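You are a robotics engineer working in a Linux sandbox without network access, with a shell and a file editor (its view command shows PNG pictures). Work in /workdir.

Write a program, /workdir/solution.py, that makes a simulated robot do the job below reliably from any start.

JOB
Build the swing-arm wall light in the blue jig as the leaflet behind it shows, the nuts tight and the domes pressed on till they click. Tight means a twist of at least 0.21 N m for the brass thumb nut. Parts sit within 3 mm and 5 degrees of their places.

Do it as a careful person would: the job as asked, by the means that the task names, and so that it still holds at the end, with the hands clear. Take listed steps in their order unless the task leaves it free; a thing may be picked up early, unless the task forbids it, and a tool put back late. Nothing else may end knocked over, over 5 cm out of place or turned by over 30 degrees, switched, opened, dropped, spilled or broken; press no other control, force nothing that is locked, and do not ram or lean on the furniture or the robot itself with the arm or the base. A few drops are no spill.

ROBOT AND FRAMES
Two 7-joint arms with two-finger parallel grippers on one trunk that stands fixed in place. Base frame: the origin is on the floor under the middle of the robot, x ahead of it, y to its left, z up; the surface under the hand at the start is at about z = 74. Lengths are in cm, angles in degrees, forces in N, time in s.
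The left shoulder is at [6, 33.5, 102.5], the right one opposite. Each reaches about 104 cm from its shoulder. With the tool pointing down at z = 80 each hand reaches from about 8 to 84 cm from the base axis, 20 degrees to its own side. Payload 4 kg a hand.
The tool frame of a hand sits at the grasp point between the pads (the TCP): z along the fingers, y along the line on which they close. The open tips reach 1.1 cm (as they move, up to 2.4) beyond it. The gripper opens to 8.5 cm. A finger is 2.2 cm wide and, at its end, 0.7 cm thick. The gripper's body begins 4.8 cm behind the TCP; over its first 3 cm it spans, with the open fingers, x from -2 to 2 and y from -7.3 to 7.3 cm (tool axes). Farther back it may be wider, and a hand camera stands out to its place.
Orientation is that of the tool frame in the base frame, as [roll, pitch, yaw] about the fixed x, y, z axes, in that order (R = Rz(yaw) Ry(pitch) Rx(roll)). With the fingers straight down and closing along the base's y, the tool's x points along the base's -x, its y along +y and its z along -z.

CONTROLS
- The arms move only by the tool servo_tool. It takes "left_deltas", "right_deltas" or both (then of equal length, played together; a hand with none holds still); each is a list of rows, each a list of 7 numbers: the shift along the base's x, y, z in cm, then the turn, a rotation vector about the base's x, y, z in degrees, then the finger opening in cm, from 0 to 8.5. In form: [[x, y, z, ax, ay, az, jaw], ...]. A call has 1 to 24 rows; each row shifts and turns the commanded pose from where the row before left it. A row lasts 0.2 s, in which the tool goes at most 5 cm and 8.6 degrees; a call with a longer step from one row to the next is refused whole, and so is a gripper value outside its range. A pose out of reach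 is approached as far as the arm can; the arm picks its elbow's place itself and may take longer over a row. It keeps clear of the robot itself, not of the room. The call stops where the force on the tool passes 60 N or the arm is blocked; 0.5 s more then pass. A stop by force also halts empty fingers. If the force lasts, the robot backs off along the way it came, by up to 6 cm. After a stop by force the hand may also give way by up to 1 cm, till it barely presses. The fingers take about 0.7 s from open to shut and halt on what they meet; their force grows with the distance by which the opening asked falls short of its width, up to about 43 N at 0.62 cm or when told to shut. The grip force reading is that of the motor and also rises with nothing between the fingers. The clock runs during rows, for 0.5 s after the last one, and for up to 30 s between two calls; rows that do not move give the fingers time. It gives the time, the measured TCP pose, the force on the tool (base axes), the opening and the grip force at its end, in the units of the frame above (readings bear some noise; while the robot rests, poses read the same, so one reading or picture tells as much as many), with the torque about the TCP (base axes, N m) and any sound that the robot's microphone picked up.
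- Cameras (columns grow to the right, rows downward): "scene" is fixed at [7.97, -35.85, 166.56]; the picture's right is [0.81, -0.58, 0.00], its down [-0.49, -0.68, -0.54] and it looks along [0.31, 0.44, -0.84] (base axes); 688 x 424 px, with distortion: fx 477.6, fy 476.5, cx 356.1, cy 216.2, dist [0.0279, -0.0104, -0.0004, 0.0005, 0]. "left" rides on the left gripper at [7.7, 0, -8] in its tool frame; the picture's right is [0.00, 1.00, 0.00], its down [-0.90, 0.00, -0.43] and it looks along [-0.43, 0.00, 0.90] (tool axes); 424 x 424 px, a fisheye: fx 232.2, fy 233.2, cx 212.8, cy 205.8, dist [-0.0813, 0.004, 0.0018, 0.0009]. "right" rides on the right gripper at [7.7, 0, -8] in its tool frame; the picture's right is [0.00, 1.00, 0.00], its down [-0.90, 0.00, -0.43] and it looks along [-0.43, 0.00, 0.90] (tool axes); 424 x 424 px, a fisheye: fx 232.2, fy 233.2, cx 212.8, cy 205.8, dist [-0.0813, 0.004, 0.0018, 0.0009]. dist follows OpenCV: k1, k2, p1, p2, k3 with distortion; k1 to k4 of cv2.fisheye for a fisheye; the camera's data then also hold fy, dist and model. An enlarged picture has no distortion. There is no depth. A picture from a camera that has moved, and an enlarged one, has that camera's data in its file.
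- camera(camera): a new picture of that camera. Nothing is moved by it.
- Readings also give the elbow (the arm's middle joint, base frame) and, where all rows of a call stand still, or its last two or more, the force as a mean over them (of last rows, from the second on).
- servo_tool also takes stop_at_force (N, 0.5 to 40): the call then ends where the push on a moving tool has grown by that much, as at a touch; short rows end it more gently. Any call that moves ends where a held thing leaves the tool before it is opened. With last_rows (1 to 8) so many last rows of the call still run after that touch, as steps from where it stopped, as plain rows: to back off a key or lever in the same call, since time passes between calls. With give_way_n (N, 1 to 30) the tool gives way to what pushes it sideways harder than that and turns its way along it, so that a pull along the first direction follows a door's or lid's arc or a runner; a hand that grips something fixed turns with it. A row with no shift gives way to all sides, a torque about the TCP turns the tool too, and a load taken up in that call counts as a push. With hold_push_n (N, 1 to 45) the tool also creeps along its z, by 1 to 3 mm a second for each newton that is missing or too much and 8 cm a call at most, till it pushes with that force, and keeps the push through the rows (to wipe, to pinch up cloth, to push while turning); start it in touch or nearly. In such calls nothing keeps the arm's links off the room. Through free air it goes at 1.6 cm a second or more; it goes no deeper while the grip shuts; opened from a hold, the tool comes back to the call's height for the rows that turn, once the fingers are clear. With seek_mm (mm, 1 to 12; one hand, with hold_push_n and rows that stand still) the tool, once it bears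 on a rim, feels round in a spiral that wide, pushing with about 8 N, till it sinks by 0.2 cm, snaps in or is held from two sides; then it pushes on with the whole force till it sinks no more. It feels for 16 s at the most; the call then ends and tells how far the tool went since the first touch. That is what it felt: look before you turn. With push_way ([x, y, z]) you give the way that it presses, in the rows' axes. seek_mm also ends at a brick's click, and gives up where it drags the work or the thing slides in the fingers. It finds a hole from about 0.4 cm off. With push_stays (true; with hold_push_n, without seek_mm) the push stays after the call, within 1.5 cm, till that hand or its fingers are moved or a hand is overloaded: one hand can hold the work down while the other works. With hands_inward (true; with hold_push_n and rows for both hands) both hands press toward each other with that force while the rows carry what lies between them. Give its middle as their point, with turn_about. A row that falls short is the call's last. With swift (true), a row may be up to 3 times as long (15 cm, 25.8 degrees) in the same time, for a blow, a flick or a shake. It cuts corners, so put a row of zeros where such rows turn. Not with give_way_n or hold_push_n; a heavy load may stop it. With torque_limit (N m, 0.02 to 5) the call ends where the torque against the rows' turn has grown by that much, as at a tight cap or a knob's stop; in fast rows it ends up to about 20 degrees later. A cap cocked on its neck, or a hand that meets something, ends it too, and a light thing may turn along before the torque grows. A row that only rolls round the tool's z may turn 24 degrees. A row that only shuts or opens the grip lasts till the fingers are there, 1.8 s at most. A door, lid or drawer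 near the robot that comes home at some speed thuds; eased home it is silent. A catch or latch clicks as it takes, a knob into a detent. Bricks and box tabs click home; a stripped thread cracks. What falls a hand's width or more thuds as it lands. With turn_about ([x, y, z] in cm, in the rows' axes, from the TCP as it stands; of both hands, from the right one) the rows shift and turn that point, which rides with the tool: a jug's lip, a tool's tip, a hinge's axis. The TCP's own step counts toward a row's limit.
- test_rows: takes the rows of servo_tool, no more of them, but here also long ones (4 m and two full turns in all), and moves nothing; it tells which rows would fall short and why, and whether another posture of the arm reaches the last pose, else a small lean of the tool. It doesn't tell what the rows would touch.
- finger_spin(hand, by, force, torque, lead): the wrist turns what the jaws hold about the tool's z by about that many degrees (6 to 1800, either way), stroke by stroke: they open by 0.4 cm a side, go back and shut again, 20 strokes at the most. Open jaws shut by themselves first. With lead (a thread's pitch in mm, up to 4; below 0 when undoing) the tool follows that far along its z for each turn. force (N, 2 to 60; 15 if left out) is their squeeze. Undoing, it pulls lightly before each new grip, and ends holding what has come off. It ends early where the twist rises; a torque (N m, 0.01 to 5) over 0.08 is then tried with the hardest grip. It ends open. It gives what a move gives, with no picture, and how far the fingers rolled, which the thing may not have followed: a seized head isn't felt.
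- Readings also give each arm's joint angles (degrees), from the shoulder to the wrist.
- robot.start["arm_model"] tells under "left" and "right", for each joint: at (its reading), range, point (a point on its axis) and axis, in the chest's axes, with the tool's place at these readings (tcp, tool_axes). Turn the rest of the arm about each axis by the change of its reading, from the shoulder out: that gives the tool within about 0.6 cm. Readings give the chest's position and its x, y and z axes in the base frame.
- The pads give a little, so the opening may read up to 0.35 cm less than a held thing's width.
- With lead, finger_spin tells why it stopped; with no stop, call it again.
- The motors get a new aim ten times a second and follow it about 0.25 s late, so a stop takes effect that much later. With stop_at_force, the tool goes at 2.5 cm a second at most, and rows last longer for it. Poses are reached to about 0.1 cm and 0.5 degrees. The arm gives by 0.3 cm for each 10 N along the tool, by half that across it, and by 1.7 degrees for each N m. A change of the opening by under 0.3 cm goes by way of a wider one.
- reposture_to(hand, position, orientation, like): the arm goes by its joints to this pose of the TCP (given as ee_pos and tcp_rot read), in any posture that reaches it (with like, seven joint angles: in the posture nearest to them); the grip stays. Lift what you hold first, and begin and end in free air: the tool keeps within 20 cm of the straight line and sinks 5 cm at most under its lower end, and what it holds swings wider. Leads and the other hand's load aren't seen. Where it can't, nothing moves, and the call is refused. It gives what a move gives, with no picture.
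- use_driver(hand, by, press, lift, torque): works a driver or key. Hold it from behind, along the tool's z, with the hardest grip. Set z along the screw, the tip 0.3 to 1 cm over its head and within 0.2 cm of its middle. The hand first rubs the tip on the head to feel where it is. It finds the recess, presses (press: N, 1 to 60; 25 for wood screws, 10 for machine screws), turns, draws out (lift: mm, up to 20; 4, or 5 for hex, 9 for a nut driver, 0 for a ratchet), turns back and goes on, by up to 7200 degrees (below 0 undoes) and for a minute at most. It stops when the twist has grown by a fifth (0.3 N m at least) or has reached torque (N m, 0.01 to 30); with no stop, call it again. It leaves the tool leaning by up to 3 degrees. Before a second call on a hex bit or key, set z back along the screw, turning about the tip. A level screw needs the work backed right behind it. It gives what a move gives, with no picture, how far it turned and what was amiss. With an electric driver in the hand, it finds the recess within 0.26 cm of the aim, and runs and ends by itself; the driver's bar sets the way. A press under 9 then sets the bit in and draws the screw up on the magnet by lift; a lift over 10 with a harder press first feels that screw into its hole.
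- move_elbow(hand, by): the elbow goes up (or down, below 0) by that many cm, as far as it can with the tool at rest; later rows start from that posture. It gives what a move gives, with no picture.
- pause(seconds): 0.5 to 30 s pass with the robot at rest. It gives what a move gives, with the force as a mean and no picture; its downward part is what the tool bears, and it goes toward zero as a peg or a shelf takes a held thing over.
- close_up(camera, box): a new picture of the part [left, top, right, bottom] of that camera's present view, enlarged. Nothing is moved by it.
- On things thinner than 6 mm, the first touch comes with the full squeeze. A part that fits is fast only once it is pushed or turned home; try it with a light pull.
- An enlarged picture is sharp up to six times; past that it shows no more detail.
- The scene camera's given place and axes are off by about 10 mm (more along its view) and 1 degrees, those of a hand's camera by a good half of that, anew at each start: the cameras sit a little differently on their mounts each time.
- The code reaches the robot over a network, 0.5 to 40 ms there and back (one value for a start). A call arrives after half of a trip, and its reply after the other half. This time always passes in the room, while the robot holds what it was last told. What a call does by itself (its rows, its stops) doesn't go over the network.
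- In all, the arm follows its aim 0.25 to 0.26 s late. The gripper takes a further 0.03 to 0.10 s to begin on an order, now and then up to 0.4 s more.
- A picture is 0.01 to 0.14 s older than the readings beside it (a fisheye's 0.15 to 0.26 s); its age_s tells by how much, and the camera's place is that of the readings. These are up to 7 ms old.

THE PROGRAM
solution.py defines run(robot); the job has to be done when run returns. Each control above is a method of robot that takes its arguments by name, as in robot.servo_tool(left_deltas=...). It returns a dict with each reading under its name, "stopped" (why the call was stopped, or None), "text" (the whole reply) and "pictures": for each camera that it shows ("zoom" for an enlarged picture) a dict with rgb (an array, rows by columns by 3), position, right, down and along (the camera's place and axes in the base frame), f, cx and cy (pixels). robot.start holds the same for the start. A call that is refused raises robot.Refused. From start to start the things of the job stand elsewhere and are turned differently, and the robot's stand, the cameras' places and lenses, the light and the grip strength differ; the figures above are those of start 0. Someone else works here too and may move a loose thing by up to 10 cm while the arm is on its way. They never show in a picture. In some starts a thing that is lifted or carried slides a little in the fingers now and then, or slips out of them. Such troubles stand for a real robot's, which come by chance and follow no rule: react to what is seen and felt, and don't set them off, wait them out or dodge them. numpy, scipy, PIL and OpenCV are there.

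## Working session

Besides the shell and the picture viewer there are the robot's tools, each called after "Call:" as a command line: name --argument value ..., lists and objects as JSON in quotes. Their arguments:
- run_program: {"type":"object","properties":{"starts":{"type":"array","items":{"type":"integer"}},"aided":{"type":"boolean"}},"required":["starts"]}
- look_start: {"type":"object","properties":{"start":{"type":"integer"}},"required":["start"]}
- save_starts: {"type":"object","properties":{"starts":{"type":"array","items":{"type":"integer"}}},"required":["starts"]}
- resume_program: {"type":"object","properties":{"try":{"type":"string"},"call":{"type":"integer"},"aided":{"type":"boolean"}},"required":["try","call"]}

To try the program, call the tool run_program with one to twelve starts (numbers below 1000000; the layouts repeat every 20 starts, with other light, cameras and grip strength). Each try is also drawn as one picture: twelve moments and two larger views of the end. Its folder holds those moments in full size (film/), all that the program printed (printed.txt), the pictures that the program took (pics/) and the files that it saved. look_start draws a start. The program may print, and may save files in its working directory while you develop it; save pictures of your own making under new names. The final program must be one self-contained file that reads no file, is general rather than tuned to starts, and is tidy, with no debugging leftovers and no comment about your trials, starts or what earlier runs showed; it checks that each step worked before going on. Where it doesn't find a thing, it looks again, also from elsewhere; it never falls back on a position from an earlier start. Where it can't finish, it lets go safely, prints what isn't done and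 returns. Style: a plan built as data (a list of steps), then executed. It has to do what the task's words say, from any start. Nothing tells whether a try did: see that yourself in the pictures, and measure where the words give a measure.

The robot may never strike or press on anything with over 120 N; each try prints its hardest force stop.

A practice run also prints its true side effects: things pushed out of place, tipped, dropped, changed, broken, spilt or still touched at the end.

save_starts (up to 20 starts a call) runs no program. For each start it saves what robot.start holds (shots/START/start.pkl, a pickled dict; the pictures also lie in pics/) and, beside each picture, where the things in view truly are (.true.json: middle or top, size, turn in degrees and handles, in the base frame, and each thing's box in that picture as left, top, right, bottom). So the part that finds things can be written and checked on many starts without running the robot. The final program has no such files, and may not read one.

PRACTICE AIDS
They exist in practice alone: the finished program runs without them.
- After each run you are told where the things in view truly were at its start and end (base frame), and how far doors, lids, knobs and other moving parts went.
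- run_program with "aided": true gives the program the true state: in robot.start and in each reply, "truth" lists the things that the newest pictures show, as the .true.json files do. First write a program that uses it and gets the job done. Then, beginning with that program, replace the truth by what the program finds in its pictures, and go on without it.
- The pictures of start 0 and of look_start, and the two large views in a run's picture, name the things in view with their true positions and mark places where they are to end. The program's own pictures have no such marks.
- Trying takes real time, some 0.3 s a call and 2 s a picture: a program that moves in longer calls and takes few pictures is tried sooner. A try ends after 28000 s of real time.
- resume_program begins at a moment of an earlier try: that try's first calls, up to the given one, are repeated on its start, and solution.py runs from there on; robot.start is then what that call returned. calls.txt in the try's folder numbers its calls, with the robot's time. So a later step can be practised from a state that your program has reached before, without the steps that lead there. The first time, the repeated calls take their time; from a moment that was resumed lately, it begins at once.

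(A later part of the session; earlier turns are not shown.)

View /workdir/view/v.png

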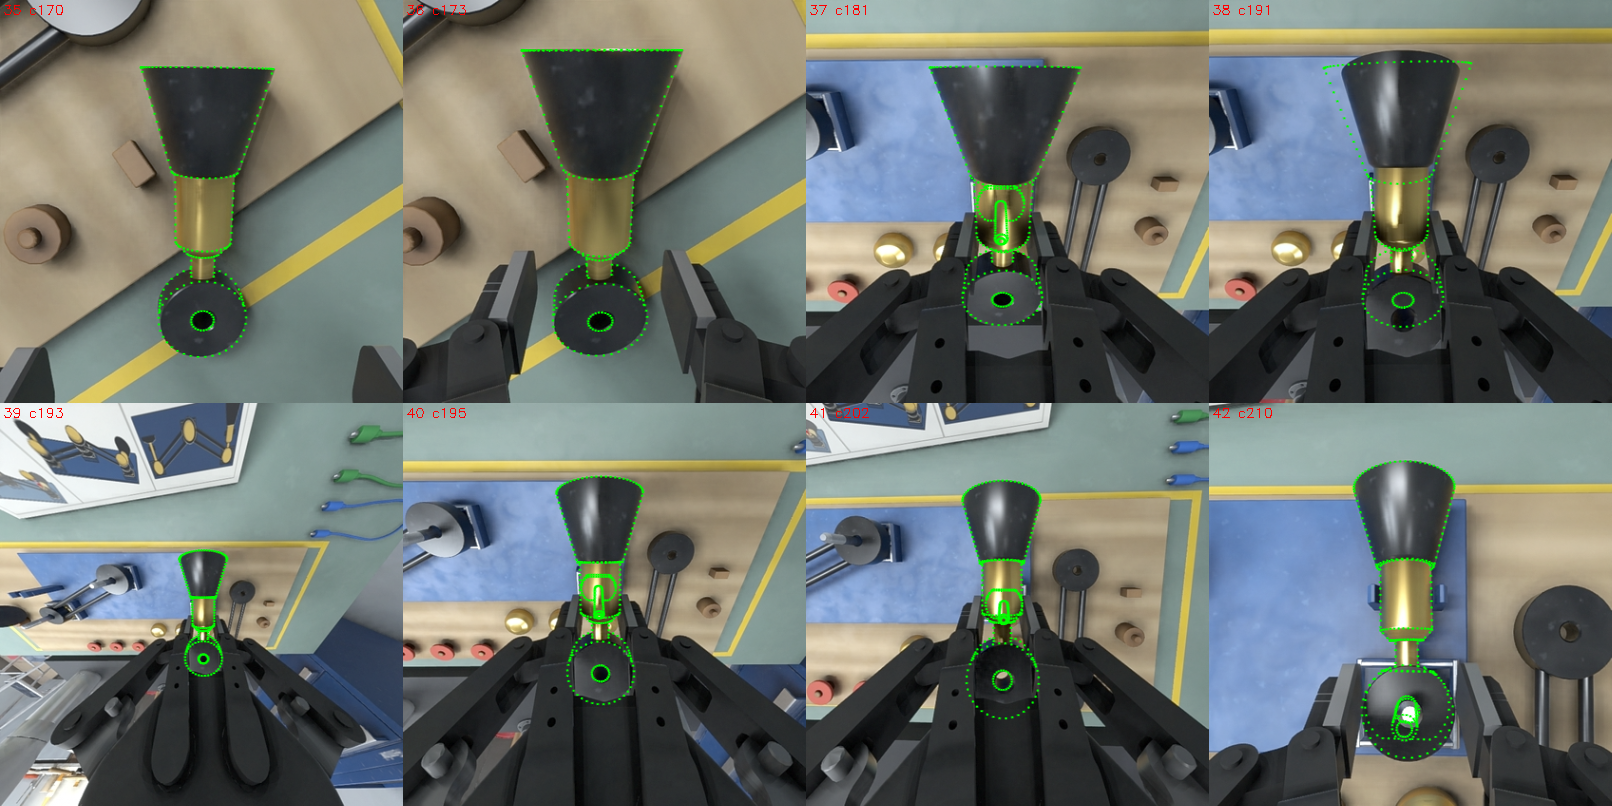

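```bash
cd /workdir && for r in runs/019_* runs/017_* runs/015_*; do grep -H -E "lowered|sought" $r/log.txt 2>/dev/null| awk '{ if ($0 ~ /sought/) print substr($0,1,150); else if ($6+0 > 0.45 && $4 != "nut") print substr($0,1,130)}'; done | sed 's/runs\///; s/\/log.txt//' | grep -v "019_start4:\[[0-9]\{4\}" | head -70; echo; grep -h "lowered nut" runs/019_*/log.txt | awk '{printf "%s ", $6}'
```

```text
019_start11:[131 192s]    lowered pivot left 0.548 [0.11 0.09] [0.6, 0.5, 0.2]
019_start11:[132 209s]    sought [-0.41  0.23  0.37] [2.4, -2.6, 3.9] the right tool went since the first touch: [-0.59, 0.14, -0.17]
019_start11:[159 239s]    lowered arm left 4.964 [0.01 0.09] [0.9, 0.2, 0.1]
019_start11:[160 247s]    sought [-0.01  0.03  0.34] [0.6, -0.3, 2.1] the left tool went since the first touch: [0.02, -0.2, -4.76] | sto
019_start11:[534 772s]    lowered washer left 4.024 [ 0.07 -0.04] [-0.2, -0.2, 0.5]
019_start11:[535 782s]    sought [-0.19 -0.2   0.43] [-0.2, -0.9, 0.6] the right tool went since the first touch: [-0.3, -0.22, -3.59] | 
019_start11:[588 840s]    lowered arm left 3.443 [-0.04  0.1 ] [-0.1, 0.1, -0.8]
019_start11:[589 846s]    sought [-0.09 -0.02  0.25] [-1.4, 0.9, 0.9] the right tool went since the first touch: [0.01, -0.02, -2.87] | s
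019_start11:[802 1220s]    sought [-0.46 -0.08  1.3 ] [-1.1, -0.2, 0.8] the right tool went since the first touch: [-0.48, -0.11, -0.68] 
019_start11:[810 1235s]    sought [-0.45 -0.13  1.26] [0.5, 0.3, 0.1] the right tool went since the first touch: [-0.46, -0.13, -0.63] | 
019_start11:[1263 2034s]    sought [-0.15 -0.08  1.37] [0.0, 0.7, -0.8] the right tool went since the first touch: [-0.18, -0.1, -0.52] |
019_start11:[1272 2049s]    sought [-0.37 -0.17  1.22] [0.1, 1.1, 0.8] the right tool went since the first touch: [-0.38, -0.23, -0.61] |
019_start14:[372 540s]    lowered washer left 3.526 [0.09 0.02] [-0.8, 0.4, -1.0]
019_start14:[373 559s]    sought [ 0.21 -0.25  0.22] [-1.9, 5.5, 5.5] the right tool went since the first touch: [0.09, -0.34, 0.03]
019_start18:[85 138s]    lowered pivot left 0.490 [-0.06  0.01] [-0.8, -0.2, -1.0]
019_start18:[86 155s]    sought [-0.12  0.06 -0.03] [1.7, 0.4, 5.8] the right tool went since the first touch: [-0.12, 0.01, -0.05]
019_start18:[495 784s]    sought [-0.18  0.26  0.81] [1.2, -10.2, 7.8] the left tool went since the first touch: [-0.32, 0.35, -0.1]
019_start20:[292 418s]    lowered washer left 3.580 [ 0.11 -0.05] [0.4, 0.0, 0.7]
019_start20:[293 422s]    sought [ 0.12 -0.04  0.38] [-1.3, 0.2, 1.9] the right tool went since the first touch: [0.01, -0.02, -3.17] | s
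019_start21:[111 161s]    lowered pivot left 0.548 [-0.12 -0.03] [-0.2, -1.0, -0.4]
019_start21:[112 178s]    sought [ 0.34 -0.03  0.3 ] [-1.6, 0.4, 7.1] the left tool went since the first touch: [0.34, -0.07, -0.19]
019_start21:[175 268s]    lowered pivot left 0.602 [-0.14 -0.06] [1.1, 0.7, -0.5]
019_start21:[176 285s]    sought [-0.03  0.09  0.36] [-1.9, -1.3, 5.8] the left tool went since the first touch: [0.03, 0.19, -0.22]
019_start21:[273 420s]    lowered arm left 4.761 [ 0.09 -0.06] [0.4, -1.4, 0.0]
019_start21:[274 431s]    sought [ 0.22 -0.   -0.01] [-0.9, 1.0, 1.4] the left tool went since the first touch: [0.11, 0.1, -4.67] | stop
019_start4:[187 252s]    lowered lamp left 3.391 [0.04 0.01] [2.1, 0.0, 0.3]
019_start4:[188 256s]    sought [0.31 0.02 2.51] [0.4, -0.3, 1.0] the right tool went since the first touch: [0.34, -0.02, -0.95] | stopp
019_start4:[198 266s]    lowered lamp left 2.820 [0.05 0.  ] [0.4, 0.6, 1.0]
019_start4:[199 272s]    sought [ 0.12 -0.2   0.45] [-0.5, 0.3, 0.3] the right tool went since the first touch: [-0.01, -0.26, -2.11] | s
019_start4:[205 280s]    lowered lamp left 3.717 [0.04 0.02] [-0.2, 0.6, -1.7]
019_start4:[206 286s]    sought [ 0.   -0.08  0.16] [-0.6, -0.7, 0.5] the right tool went since the first touch: [-0.09, -0.07, -3.34] | 
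019_start4:[230 311s]    lowered washer left 4.029 [-0.01 -0.01] [1.0, -0.5, 0.6]
019_start4:[231 323s]    sought [0.13 0.25 0.77] [-1.5, 0.3, 1.3] the right tool went since the first touch: [0.17, 0.26, -3.24] | stoppe
019_start4:[540 959s]    sought [-0.21  0.14  1.43] [6.5, 8.4, 7.4] the right tool went since the first touch: [-0.32, 0.06, -0.59]
019_start4:[550 984s]    sought [-0.12  0.13  1.55] [1.7, 4.7, 6.4] the right tool went since the first touch: [-0.08, 0.09, -0.37]
019_start4:[559 1005s]    sought [-0.93  0.3   1.76] [4.7, 0.6, 8.2] the right tool went since the first touch: [-0.9, 0.25, -0.07]
019_start4:[670 1198s]    sought [-0.61  0.36  1.5 ] [-0.7, -0.4, 5.2] the right tool went since the first touch: [-0.61, 0.4, -0.5]
019_start4:[678 1222s]    sought [-0.46  0.4   1.54] [0.1, 2.8, 5.6] the right tool went since the first touch: [-0.49, 0.39, -0.41]
019_start4:[686 1244s]    sought [-0.6   0.2   1.64] [5.7, 1.2, 7.9] the right tool went since the first touch: [-0.64, 0.26, -0.34]
019_start4:[796 1441s]    sought [-0.32  0.47  1.45] [-5.6, -9.0, 7.1] the right tool went since the first touch: [-0.29, 0.43, -0.49]
019_start4:[805 1465s]    sought [-0.7   0.48  1.57] [-1.8, -8.8, 10.4] the right tool went since the first touch: [-0.78, 0.51, -0.42]
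019_start4:[814 1489s]    sought [-0.2   0.36  1.62] [-1.8, 1.1, 5.2] the right tool went since the first touch: [-0.3, 0.33, -0.36]
019_start4:[994 1929s]    sought [-0.72  0.45  1.55] [-1.0, -8.7, 10.1] the right tool went since the first touch: [-0.76, 0.45, -0.46]
019_start5:[637 990s]    lowered dome left 0.890 [ 0.05 -0.09] [-0.4, -0.8, -0.2]
019_start9:[547 882s]    lowered dome left 0.841 [0.01 0.07] [-0.5, 0.9, -1.0]
017_start20:[362 512s]    lowered bracket left 3.304 [ 0.07 -0.25] [1.2, -2.7, 0.4]
017_start20:[363 515s]    sought [ 0.05 -0.94  1.77] [1.0, -1.1, 0.5] the left tool went since the first touch: [-0.02, -0.6, -1.6] | sto
017_start20:[376 526s]    lowered bracket left 2.766 [ 0.16 -0.35] [0.0, -2.1, -1.0]
017_start20:[377 529s]    sought [ 0.09 -0.71  1.56] [-0.3, 0.0, -0.3] the left tool went since the first touch: [-0.13, -0.22, -1.01] | 
017_start20:[389 539s]    lowered bracket left 2.767 [-0.03 -0.34] [0.8, -1.0, 0.5]
017_start20:[390 556s]    sought [ 0.64 -0.73  2.6 ] [-4.5, -0.8, 8.2] the left tool went since the first touch: [0.61, -0.08, -0.13]
017_start20:[502 728s]    lowered bracket left 3.199 [-0.01 -0.29] [0.7, -3.8, -0.4]
017_start20:[503 732s]    sought [ 0.01 -0.84  1.96] [0.5, -0.7, 0.1] the left tool went since the first touch: [0.06, -0.53, -1.43] | st
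017_start20:[515 742s]    lowered bracket left 2.779 [ 0.16 -0.31] [-1.6, -1.8, -1.7]
017_start20:[516 750s]    sought [ 0.08 -0.87  1.96] [-0.3, -1.3, 0.1] the left tool went since the first touch: [-0.03, -0.34, -1.13] | 
017_start20:[527 760s]    lowered bracket left 2.393 [ 0.08 -0.46] [-0.5, -2.1, -1.4]
017_start20:[528 764s]    sought [ 0.08 -0.96  1.78] [0.3, -1.0, -0.8] the left tool went since the first touch: [-0.02, -0.36, -0.61] | 
017_start20:[592 863s]    lowered bracket left 3.190 [ 0.11 -0.33] [-0.2, -2.0, 0.2]
017_start20:[593 866s]    sought [ 0.05 -0.9   1.73] [0.8, -0.9, -0.3] the left tool went since the first touch: [-0.05, -0.44, -1.31] | 
017_start20:[605 876s]    lowered bracket left 3.578 [-0.03 -0.04] [-0.8, -3.8, -1.5]
017_start20:[606 886s]    sought [-0.21 -0.91  2.2 ] [-0.8, -0.5, 0.1] the left tool went since the first touch: [-0.09, -0.71, -1.88] | 
017_start20:[619 897s]    lowered bracket left 2.885 [ 0.08 -0.29] [0.1, -3.1, -0.3]
017_start20:[620 916s]    sought [-0.12 -2.33  0.71] [0.0, -1.4, 1.1] the left tool went since the first touch: [-0.12, -2.08, -2.45] | s
017_start5:[240 329s]    lowered washer left 3.555 [ 0.01 -0.03] [-1.1, 0.2, 0.9]
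017_start5:[241 333s]    sought [0.02 0.12 0.32] [-0.4, -0.1, 1.6] the left tool went since the first touch: [-0.04, 0.17, -3.2] | stoppe
017_start5:[523 838s]    lowered dome left 0.822 [0.   0.02] [-0.5, 0.2, 0.2]

0.872 0.923 1.971 1.923 1.880 1.871 0.906 0.921 0.930 0.921 0.898 0.926 0.938 0.926 0.923 0.926 0.908 1.310 0.906 1.158 0.025 0.928 0.948 0.963 0.898 0.958 0.955 1.232 2.032 2.028 1.820 -0.005 1.987 1.986 2.022 -0.007 1.966 1.990 2.002 -0.005 2.021 2.024 2.009 0.023 0.895 1.477 0.916 0.924 0.939 0.864 0.935 0.921 0.971 0.905 0.929 
```

```bash
cd /workdir && grep -v -E "settled|track|gripped|stroke |short:" runs/019_start11/log.txt | cut -c1-170 | head -70
```

```text
[35 50s] jig [51.5  -5.48 75.27] 0.012 [ 0.2  -0.91  0.83  0.73  0.1  -0.03] [-0.29 -0.27 -0.16 -0.4   0.07 -0.04] [0.79 0.88 0.78 0.78 0.86 0.72 0.87 0.76 0.81 0.76]
[62 81s]    missing {} 29
[62 81s] survey pivot 0.94 [33.7 28.3 78.4] 0; pivot 0.90 [38.7  5.7 78.4] 0; pivot 0.73 [26.3 20.3 77.7] 23; arm 0.97 [45.3 21.  76.1] 0; arm 0.93 [ 45.3 -31.9  76.1] 0;
[62 81s]    vs truth:
[65 112s] PICK pivot right [38.69  5.72 78.38] 5.129 3.000 (0, 0, 4.6) -150.000 [ 0. -0.  0.] lean 0
[76 127s] STEP pivot ('right',) 2.680
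[79 132s]    held 21 pivot moved [-0.07  0.01  0.03] [ 0.16  0.65 -0.98] 0.907
[83 136s]    lowered pivot left 0.020 [ 0.03 -0.05] [-2.1, -0.2, 4.0]
[87 140s]    confirm 22 pivot ('right',) [ 0.08 -0.03  0.  ] [ 0.02 -0.01  0.27] 0.932 0.450
[90 142s] PICK pivot left [33.72 28.32 78.38] 4.248 3.000 (0, 0, 4.6) 150.000 [ 0. -0.  0.] lean 0
[101 154s] STEP pivot ('left',) 2.680
[104 158s]    held 25 pivot moved [ 0.01 -0.02 -0.03] [-0.19  0.1  -0.15] 0.910
[107 162s]    lowered pivot left 0.058 [-0.01 -0.07] [0.3, -0.8, -0.6]
[111 165s]    confirm 26 pivot ('left',) [-0.03 -0.05  0.  ] [-0.02 -0.   -0.09] 0.938 0.450
[114 168s] PICK pivot right [26.29 20.29 77.74] 7.576 3.000 (0, 0, 4.6) 0.000 [ 0. 12. -0.] lean 14
[125 183s] STEP pivot ('middle',) 2.680
[128 188s]    held 29 pivot moved [0.06 0.01 0.01] [ 0.38  0.21 -0.7 ] 0.682
[131 192s]    lowered pivot left 0.548 [0.11 0.09] [0.6, 0.5, 0.2]
[132 209s]    sought [-0.41  0.23  0.37] [2.4, -2.6, 3.9] the right tool went since the first touch: [-0.59, 0.14, -0.17]
[136 212s]    confirm 30 pivot ('middle',) [ 0.13  0.11 -0.  ] [-0.01 -0.   -0.27] 0.510 0.450
[139 216s] PICK arm left [45.32 21.01 76.13] 3.479 5.600 (1.5, 0, 0) 180.000 [ 0. -0.  0.] lean 0
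[150 229s] STEP arm ('left', 'middle') 4.180
[153 233s]    held 33 arm moved [-0.01 -0.03 -0.02] [ 0.06 -0.24  0.21] 0.858
[153 233s]    pivot 33 [0.04 0.04] 0.114 True 0.702
[153 233s]    pivot 33 [-0.  0.] 0.012 False 0
[159 239s]    lowered arm left 4.964 [0.01 0.09] [0.9, 0.2, 0.1]
[160 247s]    sought [-0.01  0.03  0.34] [0.6, -0.3, 2.1] the left tool went since the first touch: [0.02, -0.2, -4.76] | stopped in row 2 (left hand): it sank and bears 
[164 250s]    confirm 34 arm ('left', 'middle') [-0.03  0.05  0.2 ] [-0.48 -0.25  0.24] 0.920 0.450
[164 250s]    pivot 34 [-0.05  0.11] 0.511 True 0.806
[164 250s]    pivot 34 [-0.04 -0.03] 0.197 True 0.451
[167 255s] PICK lamp right [ 51.37 -44.92  77.33] 3.980 4.780 (4.15, 0, 0) 180.000 [ 0. -0.  0.] lean 3
[179 269s] STEP lamp ('right',) 4.180
[182 273s]    held 37 lamp moved [0.06 0.   0.01] [-0.13  0.04 -0.37] 0.854
[182 273s]    pivot 37 [-0. -0.] 0.021 False 0
[189 282s]    lowered lamp left 0.005 [-0.07 -0.02] [-0.1, -0.4, 4.4]
[193 286s]    confirm 38 lamp ('right',) [-0.04  0.01  0.12] [0.05 0.73 0.1 ] 0.907 0.450
[193 286s]    pivot 38 [-0.1   0.02] 0.470 True 0.670
[194 286s] PICK washer right [31.98 -1.56 76.63] 4.456 6.000 (0, 0, 0) -135.000 [ 0. -0.  0.] lean 0
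[205 298s] STEP washer ('right',) 5.280
[208 303s]    held 41 washer moved [-0.05  0.01 -0.07] [ 0.65 -0.01  0.01] 0.792
[208 303s]    pivot 41 [ 0.02 -0.06] 0.264 True 0.784
[213 310s]    lowered washer left 0.168 [-0.06  0.1 ] [0.8, 0.5, 4.9]
[217 314s]    confirm 42 washer ('right',) [0.03 0.16 0.13] [-0.25  0.18 -0.01] 0.937 0.450
[217 314s]    pivot 42 [0.   0.09] 0.384 True 0.692
[220 317s] PICK washer left [31.99 13.04 76.63] 2.830 6.000 (0, 0, 0) 135.000 [ 0. -0.  0.] lean 0
[230 330s] STEP washer ('left',) 5.280
[233 333s]    held 45 washer moved [-0.07  0.   -0.01] [-0.32  0.93 -0.1 ] 0.938
[233 333s]    pivot 45 [-0.03 -0.06] 0.105 True 0.798
[236 340s]    lowered washer left 0.193 [ 0.12 -0.04] [-0.6, 0.4, 1.5]
[240 343s]    confirm 46 washer ('left',) [ 0.1  -0.02  0.01] [ 0.14 -0.39 -0.02] 0.947 0.450
[240 343s]    pivot 46 [ 0.09 -0.08] 0.396 True 0.879
[243 351s] PICK washer right [31.99  5.74 76.63] 6.649 6.000 (0, 0, 0) -120.000 [ 0. -0.  0.] lean 0
[254 365s] TROUBLE put on the washer (middle) the fingers did not close on the washer
[259 370s]    confirm 49 washer ('middle',) [-0.04 -0.03  0.  ] [0.05 0.   0.  ] 0.129 0.450
[262 374s]    confirm 50 washer ('middle',) [-0.05  0.03  0.06] [ 0.   -0.03  0.  ] 0.140 0.450
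[265 378s]    confirm 51 washer ('middle',) [0.03 0.02 0.08] [ 0.03  0.01 -0.  ] 0.127 0.450
[268 385s]    confirm 52 washer ('left',) [ 0.04 -0.04  0.19] [ 0.07 -0.15 -0.02] 0.929 0.450
[268 385s]    pivot 52 [ 0.04 -0.05] 0.281 True 0.886
[271 388s]    confirm 53 washer ('right',) [ 0.01 -0.    0.27] [ 0.08  0.07 -0.01] 0.926 0.450
[271 388s]    pivot 53 [ 0.02 -0.05] 0.234 True 0.742
[297 414s]    missing {} 59
[297 414s] survey washer 0.91 [32.   5.7 76.6] 0; bracket 0.89 [43.7 33.7 76.6] 20; arm 0.92 [ 45.3 -31.9  76.1] 0; nut 0.91 [ 31.7 -16.6  75.9] 0; nut 0.88 [31.7 -9.3 75
[297 414s]    vs truth:
[300 436s] PICK washer right [32.04  5.73 76.63] 6.643 6.000 (0, 0, 0) -150.000 [ 0. -0.  0.] lean 0
[311 450s] TROUBLE put on the washer (middle) the fingers did not close on the washer
[316 458s]    confirm 64 washer ('middle',) [-0.01 -0.01 -0.01] [ 0.05 -0.02 -0.  ] 0.084 0.450
[319 462s]    confirm 65 washer ('middle',) [-0.03  0.02  0.04] [-0.02 -0.   -0.  ] 0.127 0.450
[322 465s]    confirm 66 washer ('middle',) [0.03 0.03 0.05] [-0.02 -0.   -0.  ] 0.117 0.450
[325 472s]    confirm 67 washer ('left',) [-0.02  0.02  0.24] [ 0.1  -0.08 -0.01] 0.942 0.450
[325 472s]    pivot 67 [-0.01  0.01] 0.036 True 0.894
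```

```bash
cd /workdir && for s in 11 21 18; do echo == $s; grep -B3 -A2 -E "lowered pivot left 0\.[3-9]" runs/019_start$s/log.txt | cut -c1-150; done; echo; grep -h -E "gripped washer" runs/019_start11/log.txt | cut -c1-150; echo; grep -h -E "gripped washer" runs/019_*/log.txt | awk '{printf "%s ", $5}'; echo; grep -h "spin" runs/019_start19/log.txt | cut -c1-330 | head -12
```

```text
== 11
[128 188s]    held 29 pivot moved [0.06 0.01 0.01] [ 0.38  0.21 -0.7 ] 0.682
[130 190s]    settled 0 [-0.01 -0.06 -0.13] [-0.21  0.13  0.28]
[131 192s]    short: right [-0.09 -0.08 -0.93] [-0.11  0.23  0.3 ] [40.4, 39.2, 11.7, 91.8, -1.6, 39.4, -31.8] stopped in row 7 (right hand): the forc
[131 192s]    lowered pivot left 0.548 [0.11 0.09] [0.6, 0.5, 0.2]
[132 209s]    sought [-0.41  0.23  0.37] [2.4, -2.6, 3.9] the right tool went since the first touch: [-0.59, 0.14, -0.17]
[136 212s]    confirm 30 pivot ('middle',) [ 0.13  0.11 -0.  ] [-0.01 -0.   -0.27] 0.510 0.450
== 21
[105 156s]    held 25 pivot moved [ 0.03 -0.06 -0.09] [-0.4   0.04 -0.46] 0.909
[110 159s]    settled 2 [0.05 0.02 0.  ] [ 0.4  -0.06  0.01]
[111 161s]    short: left [ 0.08 -0.05 -0.75] [0.22 0.02 0.03] [32.3, 26.2, 19.7, 117.9, -13.9, 38.1, 12.0] stopped in row 7 (left hand): the force on
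[111 161s]    lowered pivot left 0.548 [-0.12 -0.03] [-0.2, -1.0, -0.4]
[112 178s]    sought [ 0.34 -0.03  0.3 ] [-1.6, 0.4, 7.1] the left tool went since the first touch: [0.34, -0.07, -0.19]
[116 182s]    confirm 26 pivot ('left',) [0.02 0.09 0.  ] [-0.   -0.   -0.11] 0.316 0.450
--
[170 263s]    held 40 pivot moved [ 0.06 -0.06 -0.09] [-0.31 -0.06 -0.19] 0.924
[174 266s]    settled 2 [-0.02 -0.05 -0.05] [-0.16 -0.09  0.21]
[175 268s]    short: left [ 0.07  0.08 -0.65] [-0.31 -0.3   0.21] [33.1, 40.2, -0.8, 87.9, 1.3, 52.0, -4.3] stopped in row 7 (left hand): the force on
[175 268s]    lowered pivot left 0.602 [-0.14 -0.06] [1.1, 0.7, -0.5]
[176 285s]    sought [-0.03  0.09  0.36] [-1.9, -1.3, 5.8] the left tool went since the first touch: [0.03, 0.19, -0.22]
[180 289s]    confirm 41 pivot ('middle',) [ 0.06 -0.04 -0.  ] [-0.    0.   -0.05] 0.302 0.450
== 18
[79 132s]    held 21 pivot moved [ 0.01  0.01 -0.02] [0.08 0.44 0.27] 0.933
[84 136s]    settled 2 [ 0.03 -0.02 -0.04] [-0.18 -0.01 -0.14]
[85 138s]    short: right [-0.08 -0.08 -0.84] [-0.18 -0.11 -0.02] [13.4, 44.4, -14.9, 81.3, 12.3, 56.3, -16.0] stopped in row 7 (right hand): the forc
[85 138s]    lowered pivot left 0.490 [-0.06  0.01] [-0.8, -0.2, -1.0]
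[86 155s]    sought [-0.12  0.06 -0.03] [1.7, 0.4, 5.8] the right tool went since the first touch: [-0.12, 0.01, -0.05]
[90 159s]    confirm 22 pivot ('right',) [-0.04  0.07  0.  ] [ 0.01 -0.01  0.08] 0.924 0.450

[204 298s]    gripped washer 3.990 41.600 [ 0.15  0.02 -0.06] [-0.21 -0.07 -0.1 ] [0.1, 0.2, 0.2]
[229 329s]    gripped washer 4.000 40.900 [-0.07  0.12 -0.05] [ 0.07 -0.07 -0.01] [0.6, -0.7, 0.2]
[254 365s]    gripped washer 2.250 41.900 [ 0.53 -0.33 -0.43] [-0.4  -0.13 -0.14] [-8.3, 2.8, 7.6]
[311 450s]    gripped washer 1.470 41.700 [ 0.16 -0.23 -0.3 ] [-0.54 -0.46  0.06] [-2.6, 0.3, 5.7]
[368 536s]    gripped washer 3.960 40.600 [ 0.01 -0.06 -0.09] [-0.17  0.06 -0.19] [0.5, -0.6, 1.1]
[412 606s]    gripped washer 0.020 32.200 [-0.02 -0.05 -0.38] [-0.12  0.19 -0.  ] [0.0, 1.4, 5.2]
[469 683s]    gripped washer 0.000 31.700 [ 0.01 -0.   -0.38] [-0.1  -0.   -0.12] [-1.0, 0.5, 5.9]
[525 762s]    gripped washer 3.950 41.100 [-0.05 -0.1  -0.02] [ 0.22  0.01 -0.09] [-0.4, 0.0, 0.8]

3.990 4.000 2.250 1.470 3.960 0.020 0.000 3.950 4.030 3.930 3.980 3.980 3.970 3.960 4.020 3.970 4.010 3.990 3.940 3.940 3.960 3.970 3.930 3.950 3.960 3.970 3.960 3.970 3.950 3.950 4.010 3.930 3.950 3.960 3.950 3.980 3.980 3.970 3.980 4.010 3.900 
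[583 904s]    spin [ 0.01 -0.09 -0.07] fingers rolled: 233.0 | strokes: 4 | stopped: the twist at the wrist rose to the torque asked for
[654 1065s]    spin [-0.03 -0.07  0.07] fingers rolled: 360.0 | strokes: 3
[661 1101s]    spin [ 0.   -0.07 -0.04] fingers rolled: 360.0 | strokes: 3
[668 1135s]    spin [ 0.13  0.06 -0.11] fingers rolled: 360.0 | strokes: 3
[675 1172s]    spin [-0.01 -0.06 -0.02] fingers rolled: 360.0 | strokes: 3
[682 1208s]    spin [ 0.06  0.01 -0.03] fingers rolled: 360.0 | strokes: 3
[723 1297s]    spin [-0.01 -0.12 -0.11] fingers rolled: 360.0 | strokes: 4
[730 1331s]    spin [ 0.04 -0.05 -0.04] fingers rolled: 360.0 | strokes: 3
[737 1382s]    spin [ 0.05 -0.06 -0.01] fingers rolled: 360.0 | strokes: 5
[745 1434s]    spin [ 0.01 -0.06  0.11] fingers rolled: 281.0 | strokes: 5 | stopped: it turns too hard, or the strokes slip, at about 0.28 N m
[752 1489s]    spin [ 0.03 -0.04  0.1 ] fingers rolled: 360.0 | strokes: 6
[760 1532s]    spin [ 0.04 -0.03  0.04] fingers rolled: 280.0 | strokes: 4 | stopped: it turns too hard, or the strokes slip, at about 0.28 N m
```

```bash
cd /workdir && grep -h "spin" runs/019_start19/log.txt | cut -c1-230 | tail -n +13 | head -40; echo; for s in 20 21 5 8 9 11 13 14 15 18; do grep -h "spin" runs/019_start$s/log.txt | sed "s/^/$s /" | cut -c1-170; done; sed -n '/^\[59[0-9] /,/^\[668 /p' runs/019_start19/log.txt | grep -E "stroke|spin|lowered|confirm" | cut -c1-200
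```

```text
[767 1572s]    spin [ 0.05 -0.06 -0.09] fingers rolled: 287.0 | strokes: 4 | stopped: the twist at the wrist rose to the torque asked for
[1136 2118s]    spin [-0.    0.02 -0.03] fingers rolled: 360.0 | strokes: 3
[1143 2156s]    spin [ 0.09 -0.08  0.01] fingers rolled: 360.0 | strokes: 3
[1150 2194s]    spin [ 0.03  0.01 -0.02] fingers rolled: 360.0 | strokes: 3
[1157 2232s]    spin [ 0.11  0.02 -0.01] fingers rolled: 360.0 | strokes: 3
[1164 2271s]    spin [ 0.09 -0.07  0.04] fingers rolled: 360.0 | strokes: 3
[1171 2309s]    spin [ 0.02 -0.08 -0.09] fingers rolled: 360.0 | strokes: 3
[1178 2346s]    spin [ 0.11  0.05 -0.  ] fingers rolled: 360.0 | strokes: 3
[1185 2384s]    spin [ 0.1  -0.01 -0.05] fingers rolled: 360.0 | strokes: 3
[1192 2423s]    spin [0.01 0.   0.01] fingers rolled: 360.0 | strokes: 3
[1199 2461s]    spin [ 0.01 -0.02 -0.11] fingers rolled: 360.0 | strokes: 3
[1245 2550s]    spin [ 0.12  0.01 -0.07] fingers rolled: 360.0 | strokes: 3
[1252 2588s]    spin [ 0.07  0.01 -0.  ] fingers rolled: 360.0 | strokes: 3
[1259 2626s]    spin [-0.02 -0.06  0.02] fingers rolled: 360.0 | strokes: 3
[1266 2664s]    spin [-0.01  0.02 -0.02] fingers rolled: 360.0 | strokes: 3
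[1273 2703s]    spin [-0.04  0.01 -0.01] fingers rolled: 360.0 | strokes: 3
[1280 2741s]    spin [-0.08 -0.08 -0.13] fingers rolled: 360.0 | strokes: 3
[1287 2779s]    spin [ 0.    0.05 -0.07] fingers rolled: 360.0 | strokes: 3
[1294 2817s]    spin [-0.07 -0.02 -0.1 ] fingers rolled: 360.0 | strokes: 3
[1301 2856s]    spin [ 0.1  -0.02  0.03] fingers rolled: 360.0 | strokes: 3
[1308 2894s]    spin [-0.07  0.02  0.01] fingers rolled: 360.0 | strokes: 3
[1315 2933s]    spin [-0.04 -0.   -0.01] fingers rolled: 360.0 | strokes: 3
[1361 3021s]    spin [ 0.01 -0.07  0.04] fingers rolled: 360.0 | strokes: 3
[1368 3059s]    spin [-0.03 -0.05  0.03] fingers rolled: 360.0 | strokes: 3
[1375 3097s]    spin [-0.11  0.01 -0.09] fingers rolled: 360.0 | strokes: 3
[1382 3136s]    spin [ 0.02  0.03 -0.07] fingers rolled: 360.0 | strokes: 3
[1389 3175s]    spin [0.02 0.09 0.03] fingers rolled: 360.0 | strokes: 3
[1396 3213s]    spin [-0.05 -0.02 -0.  ] fingers rolled: 360.0 | strokes: 3
[1403 3252s]    spin [ 0.02  0.09 -0.05] fingers rolled: 360.0 | strokes: 3
[1410 3291s]    spin [-0.04  0.04 -0.06] fingers rolled: 360.0 | strokes: 3
[1417 3330s]    spin [0.01 0.01 0.07] fingers rolled: 360.0 | strokes: 3
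[1424 3367s]    spin [-0.03 -0.01 -0.01] fingers rolled: 360.0 | strokes: 3
[1431 3406s]    spin [ 0.    0.03 -0.12] fingers rolled: 360.0 | strokes: 3
[1482 3506s]    spin [-0.04 -0.09 -0.04] fingers rolled: 360.0 | strokes: 3
[1489 3544s]    spin [ 0.06 -0.02  0.01] fingers rolled: 360.0 | strokes: 3
[1496 3582s]    spin [-0.   -0.03  0.01] fingers rolled: 360.0 | strokes: 3
[1503 3620s]    spin [-0.01 -0.04 -0.15] fingers rolled: 360.0 | strokes: 3
[1510 3658s]    spin [-0.04 -0.04 -0.02] fingers rolled: 360.0 | strokes: 3
[1517 3697s]    spin [-0.06 -0.02 -0.11] fingers rolled: 360.0 | strokes: 3
[1524 3736s]    spin [-0.07 -0.02  0.03] fingers rolled: 360.0 | strokes: 3

20 [461 675s]    spin [0.06 0.11 0.02] fingers rolled: 2.0 | strokes: 2 | stopped: the twist at the wrist rose to the torque asked for
20 [539 845s]    spin [0.05 0.08 0.06] fingers rolled: 279.0 | strokes: 5 | stopped: the twist at the wrist rose to the torque asked for
20 [608 989s]    spin [ 0.07 -0.02 -0.11] fingers rolled: 38.0 | strokes: 2 | stopped: the twist at the wrist rose to the torque asked for
21 [511 776s]    spin [ 0.06 -0.04 -0.16] fingers rolled: 66.0 | strokes: 2 | stopped: the twist at the wrist rose to the torque asked for
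21 [596 950s]    spin [ 0.09  0.06 -0.06] fingers rolled: 25.0 | strokes: 2 | stopped: the twist at the wrist rose to the torque asked for
21 [679 1130s]    spin [-0.04 -0.04  0.07] fingers rolled: 31.0 | strokes: 2 | stopped: the twist at the wrist rose to the torque asked for
5 [430 615s]    spin [ 0.   -0.    0.05] fingers rolled: 34.0 | strokes: 2 | stopped: the twist at the wrist rose to the torque asked for
5 [503 758s]    spin [ 0.07  0.04 -0.16] fingers rolled: 11.0 | strokes: 2 | stopped: the twist at the wrist rose to the torque asked for
5 [566 908s]    spin [-0.04  0.02 -0.05] fingers rolled: 250.0 | strokes: 4 | stopped: the twist at the wrist rose to the torque asked for
8 [439 651s]    spin [-0.04 -0.08 -0.08] fingers rolled: 17.0 | strokes: 2 | stopped: the twist at the wrist rose to the torque asked for
8 [516 798s]    spin [ 0.01  0.05 -0.06] fingers rolled: 41.0 | strokes: 2 | stopped: the twist at the wrist rose to the torque asked for
8 [634 1020s]    spin [ 0.04 -0.   -0.06] fingers rolled: 114.0 | strokes: 4 | stopped: the twist at the wrist rose to the torque asked for
9 [385 554s]    spin [-0.07 -0.1  -0.06] fingers rolled: 11.0 | strokes: 2 | stopped: the twist at the wrist rose to the torque asked for
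9 [455 690s]    spin [ 0.12  0.03 -0.26] fingers rolled: 2.0 | strokes: 2 | stopped: the twist at the wrist rose to the torque asked for
9 [523 856s]    spin [ 0.06 -0.05 -0.04] fingers rolled: 251.0 | strokes: 5 | stopped: the twist at the wrist rose to the torque asked for
11 [659 978s]    spin [ 0.03 -0.09  0.06] fingers rolled: 11.0 | strokes: 2 | stopped: the twist at the wrist rose to the torque asked for
11 [704 1040s]    spin [-0.03 -0.03  0.34] fingers rolled: 1.0 | strokes: 2 | stopped: the twist at the wrist rose to the torque asked for
11 [775 1182s]    spin [-0.19  0.1  -0.19] fingers rolled: 2.0 | strokes: 2 | stopped: the twist at the wrist rose to the torque asked for
13 [375 530s]    spin [ 0.    0.04 -0.2 ] fingers rolled: 2.0 | strokes: 2 | stopped: the twist at the wrist rose to the torque asked for
13 [446 671s]    spin [-0.02  0.04 -0.05] fingers rolled: 17.0 | strokes: 2 | stopped: the twist at the wrist rose to the torque asked for
13 [516 823s]    spin [-0.    0.02 -0.09] fingers rolled: 27.0 | strokes: 2 | stopped: the twist at the wrist rose to the torque asked for
14 [548 826s]    spin [ 0.01  0.03 -0.12] fingers rolled: 11.0 | strokes: 2 | stopped: the twist at the wrist rose to the torque asked for
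14 [627 971s]    spin [ 0.11 -0.    0.01] fingers rolled: 11.0 | strokes: 2 | stopped: the twist at the wrist rose to the torque asked for
14 [699 1124s]    spin [ 0.04  0.13 -0.03] fingers rolled: 11.0 | strokes: 2 | stopped: the twist at the wrist rose to the torque asked for
15 [420 626s]    spin [ 0.05 -0.04 -0.12] fingers rolled: 32.0 | strokes: 2 | stopped: the twist at the wrist rose to the torque asked for
15 [495 782s]    spin [ 0.02  0.01 -0.14] fingers rolled: 2.0 | strokes: 2 | stopped: the twist at the wrist rose to the torque asked for
15 [567 930s]    spin [ 0.12  0.12 -0.14] fingers rolled: 35.0 | strokes: 2 | stopped: the twist at the wrist rose to the torque asked for
18 [395 590s]    spin [ 0.04  0.   -0.14] fingers rolled: 38.0 | strokes: 2 | stopped: the twist at the wrist rose to the torque asked for
18 [471 741s]    spin [ 0.01  0.05 -0.14] fingers rolled: 38.0 | strokes: 2 | stopped: the twist at the wrist rose to the torque asked for
18 [526 858s]    spin [ 0.14 -0.4   1.6 ] fingers rolled: 0.0 | strokes: 0 | stopped: the grip shut on nothing
18 [557 955s]    spin [-0.02 -0.05  0.04] fingers rolled: 1.0 | strokes: 2 | stopped: the twist at the wrist rose to the torque asked for
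[607 935s]    lowered nut left 1.158 [0.06 0.01] [-0.3, -0.1, 0.3]
[611 938s]    confirm 120 nut ('left',) [0.04 0.01 0.93] [-0.01  0.03 -0.01] 0.880 0.450
[616 949s]    stroke 0.927 [-0.01 -0.    1.02] 2.770 4.600 [0.02, 0.01, 0.05] [-28.2, 58.4, -81.1, 105.5, 60.6, 74.4, 100.8]
[621 960s]    stroke 0.798 [ 0.05 -0.02  0.85] 2.760 3.800 [-0.01, 0.03, -0.01] [-27.3, 54.2, -75.8, 105.9, 57.3, 69.3, 103.5]
[626 972s]    stroke 0.669 [ 0.   -0.01  0.75] 2.750 3.900 [0.01, -0.05, 0.04] [-28.3, 59.3, -81.8, 106.0, 61.9, 74.8, 99.8]
[631 984s]    stroke 0.540 [ 0.04 -0.01  0.6 ] 2.770 4.100 [-0.02, -0.05, -0.01] [-27.1, 53.9, -74.9, 106.1, 57.1, 68.4, 103.6]
[636 996s]    stroke 0.411 [ 0.04 -0.02  0.45] 2.760 4.100 [-0.03, -0.01, 0.0] [-26.8, 53.4, -73.8, 106.0, 56.4, 67.7, 104.3]
[641 1008s]    stroke 0.281 [ 0.02 -0.02  0.34] 2.760 4.300 [0.0, -0.04, -0.01] [-28.0, 58.4, -79.9, 106.1, 61.1, 73.0, 100.4]
[646 1020s]    stroke 0.152 [-0.02 -0.07  0.23] 2.780 4.100 [-0.03, -0.04, -0.04] [-26.5, 53.3, -73.2, 106.1, 56.3, 67.2, 104.3]
[651 1033s]    stroke 0.023 [-0.09 -0.22  0.03] 2.810 5.300 [-0.01, 0.07, -0.02] [-19.1, 41.5, -53.8, 106.6, 41.3, 53.8, 83.8]
[654 1065s]    spin [-0.03 -0.07  0.07] fingers rolled: 360.0 | strokes: 3
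[658 1073s]    stroke -0.092 [ 0.03  0.08 -0.11] 2.790 3.700 [0.03, -0.02, -0.01] [49.7, 37.2, 51.4, 109.0, -36.3, 52.0, -80.0]
[661 1101s]    spin [ 0.   -0.07 -0.04] fingers rolled: 360.0 | strokes: 3
[665 1108s]    stroke -0.108 [-0.07  0.19 -0.16] 2.800 4.000 [-0.06, 0.06, -0.02] [53.7, 40.7, 59.7, 109.3, -42.6, 56.1, -88.6]
[668 1135s]    spin [ 0.13  0.06 -0.11] fingers rolled: 360.0 | strokes: 3
```

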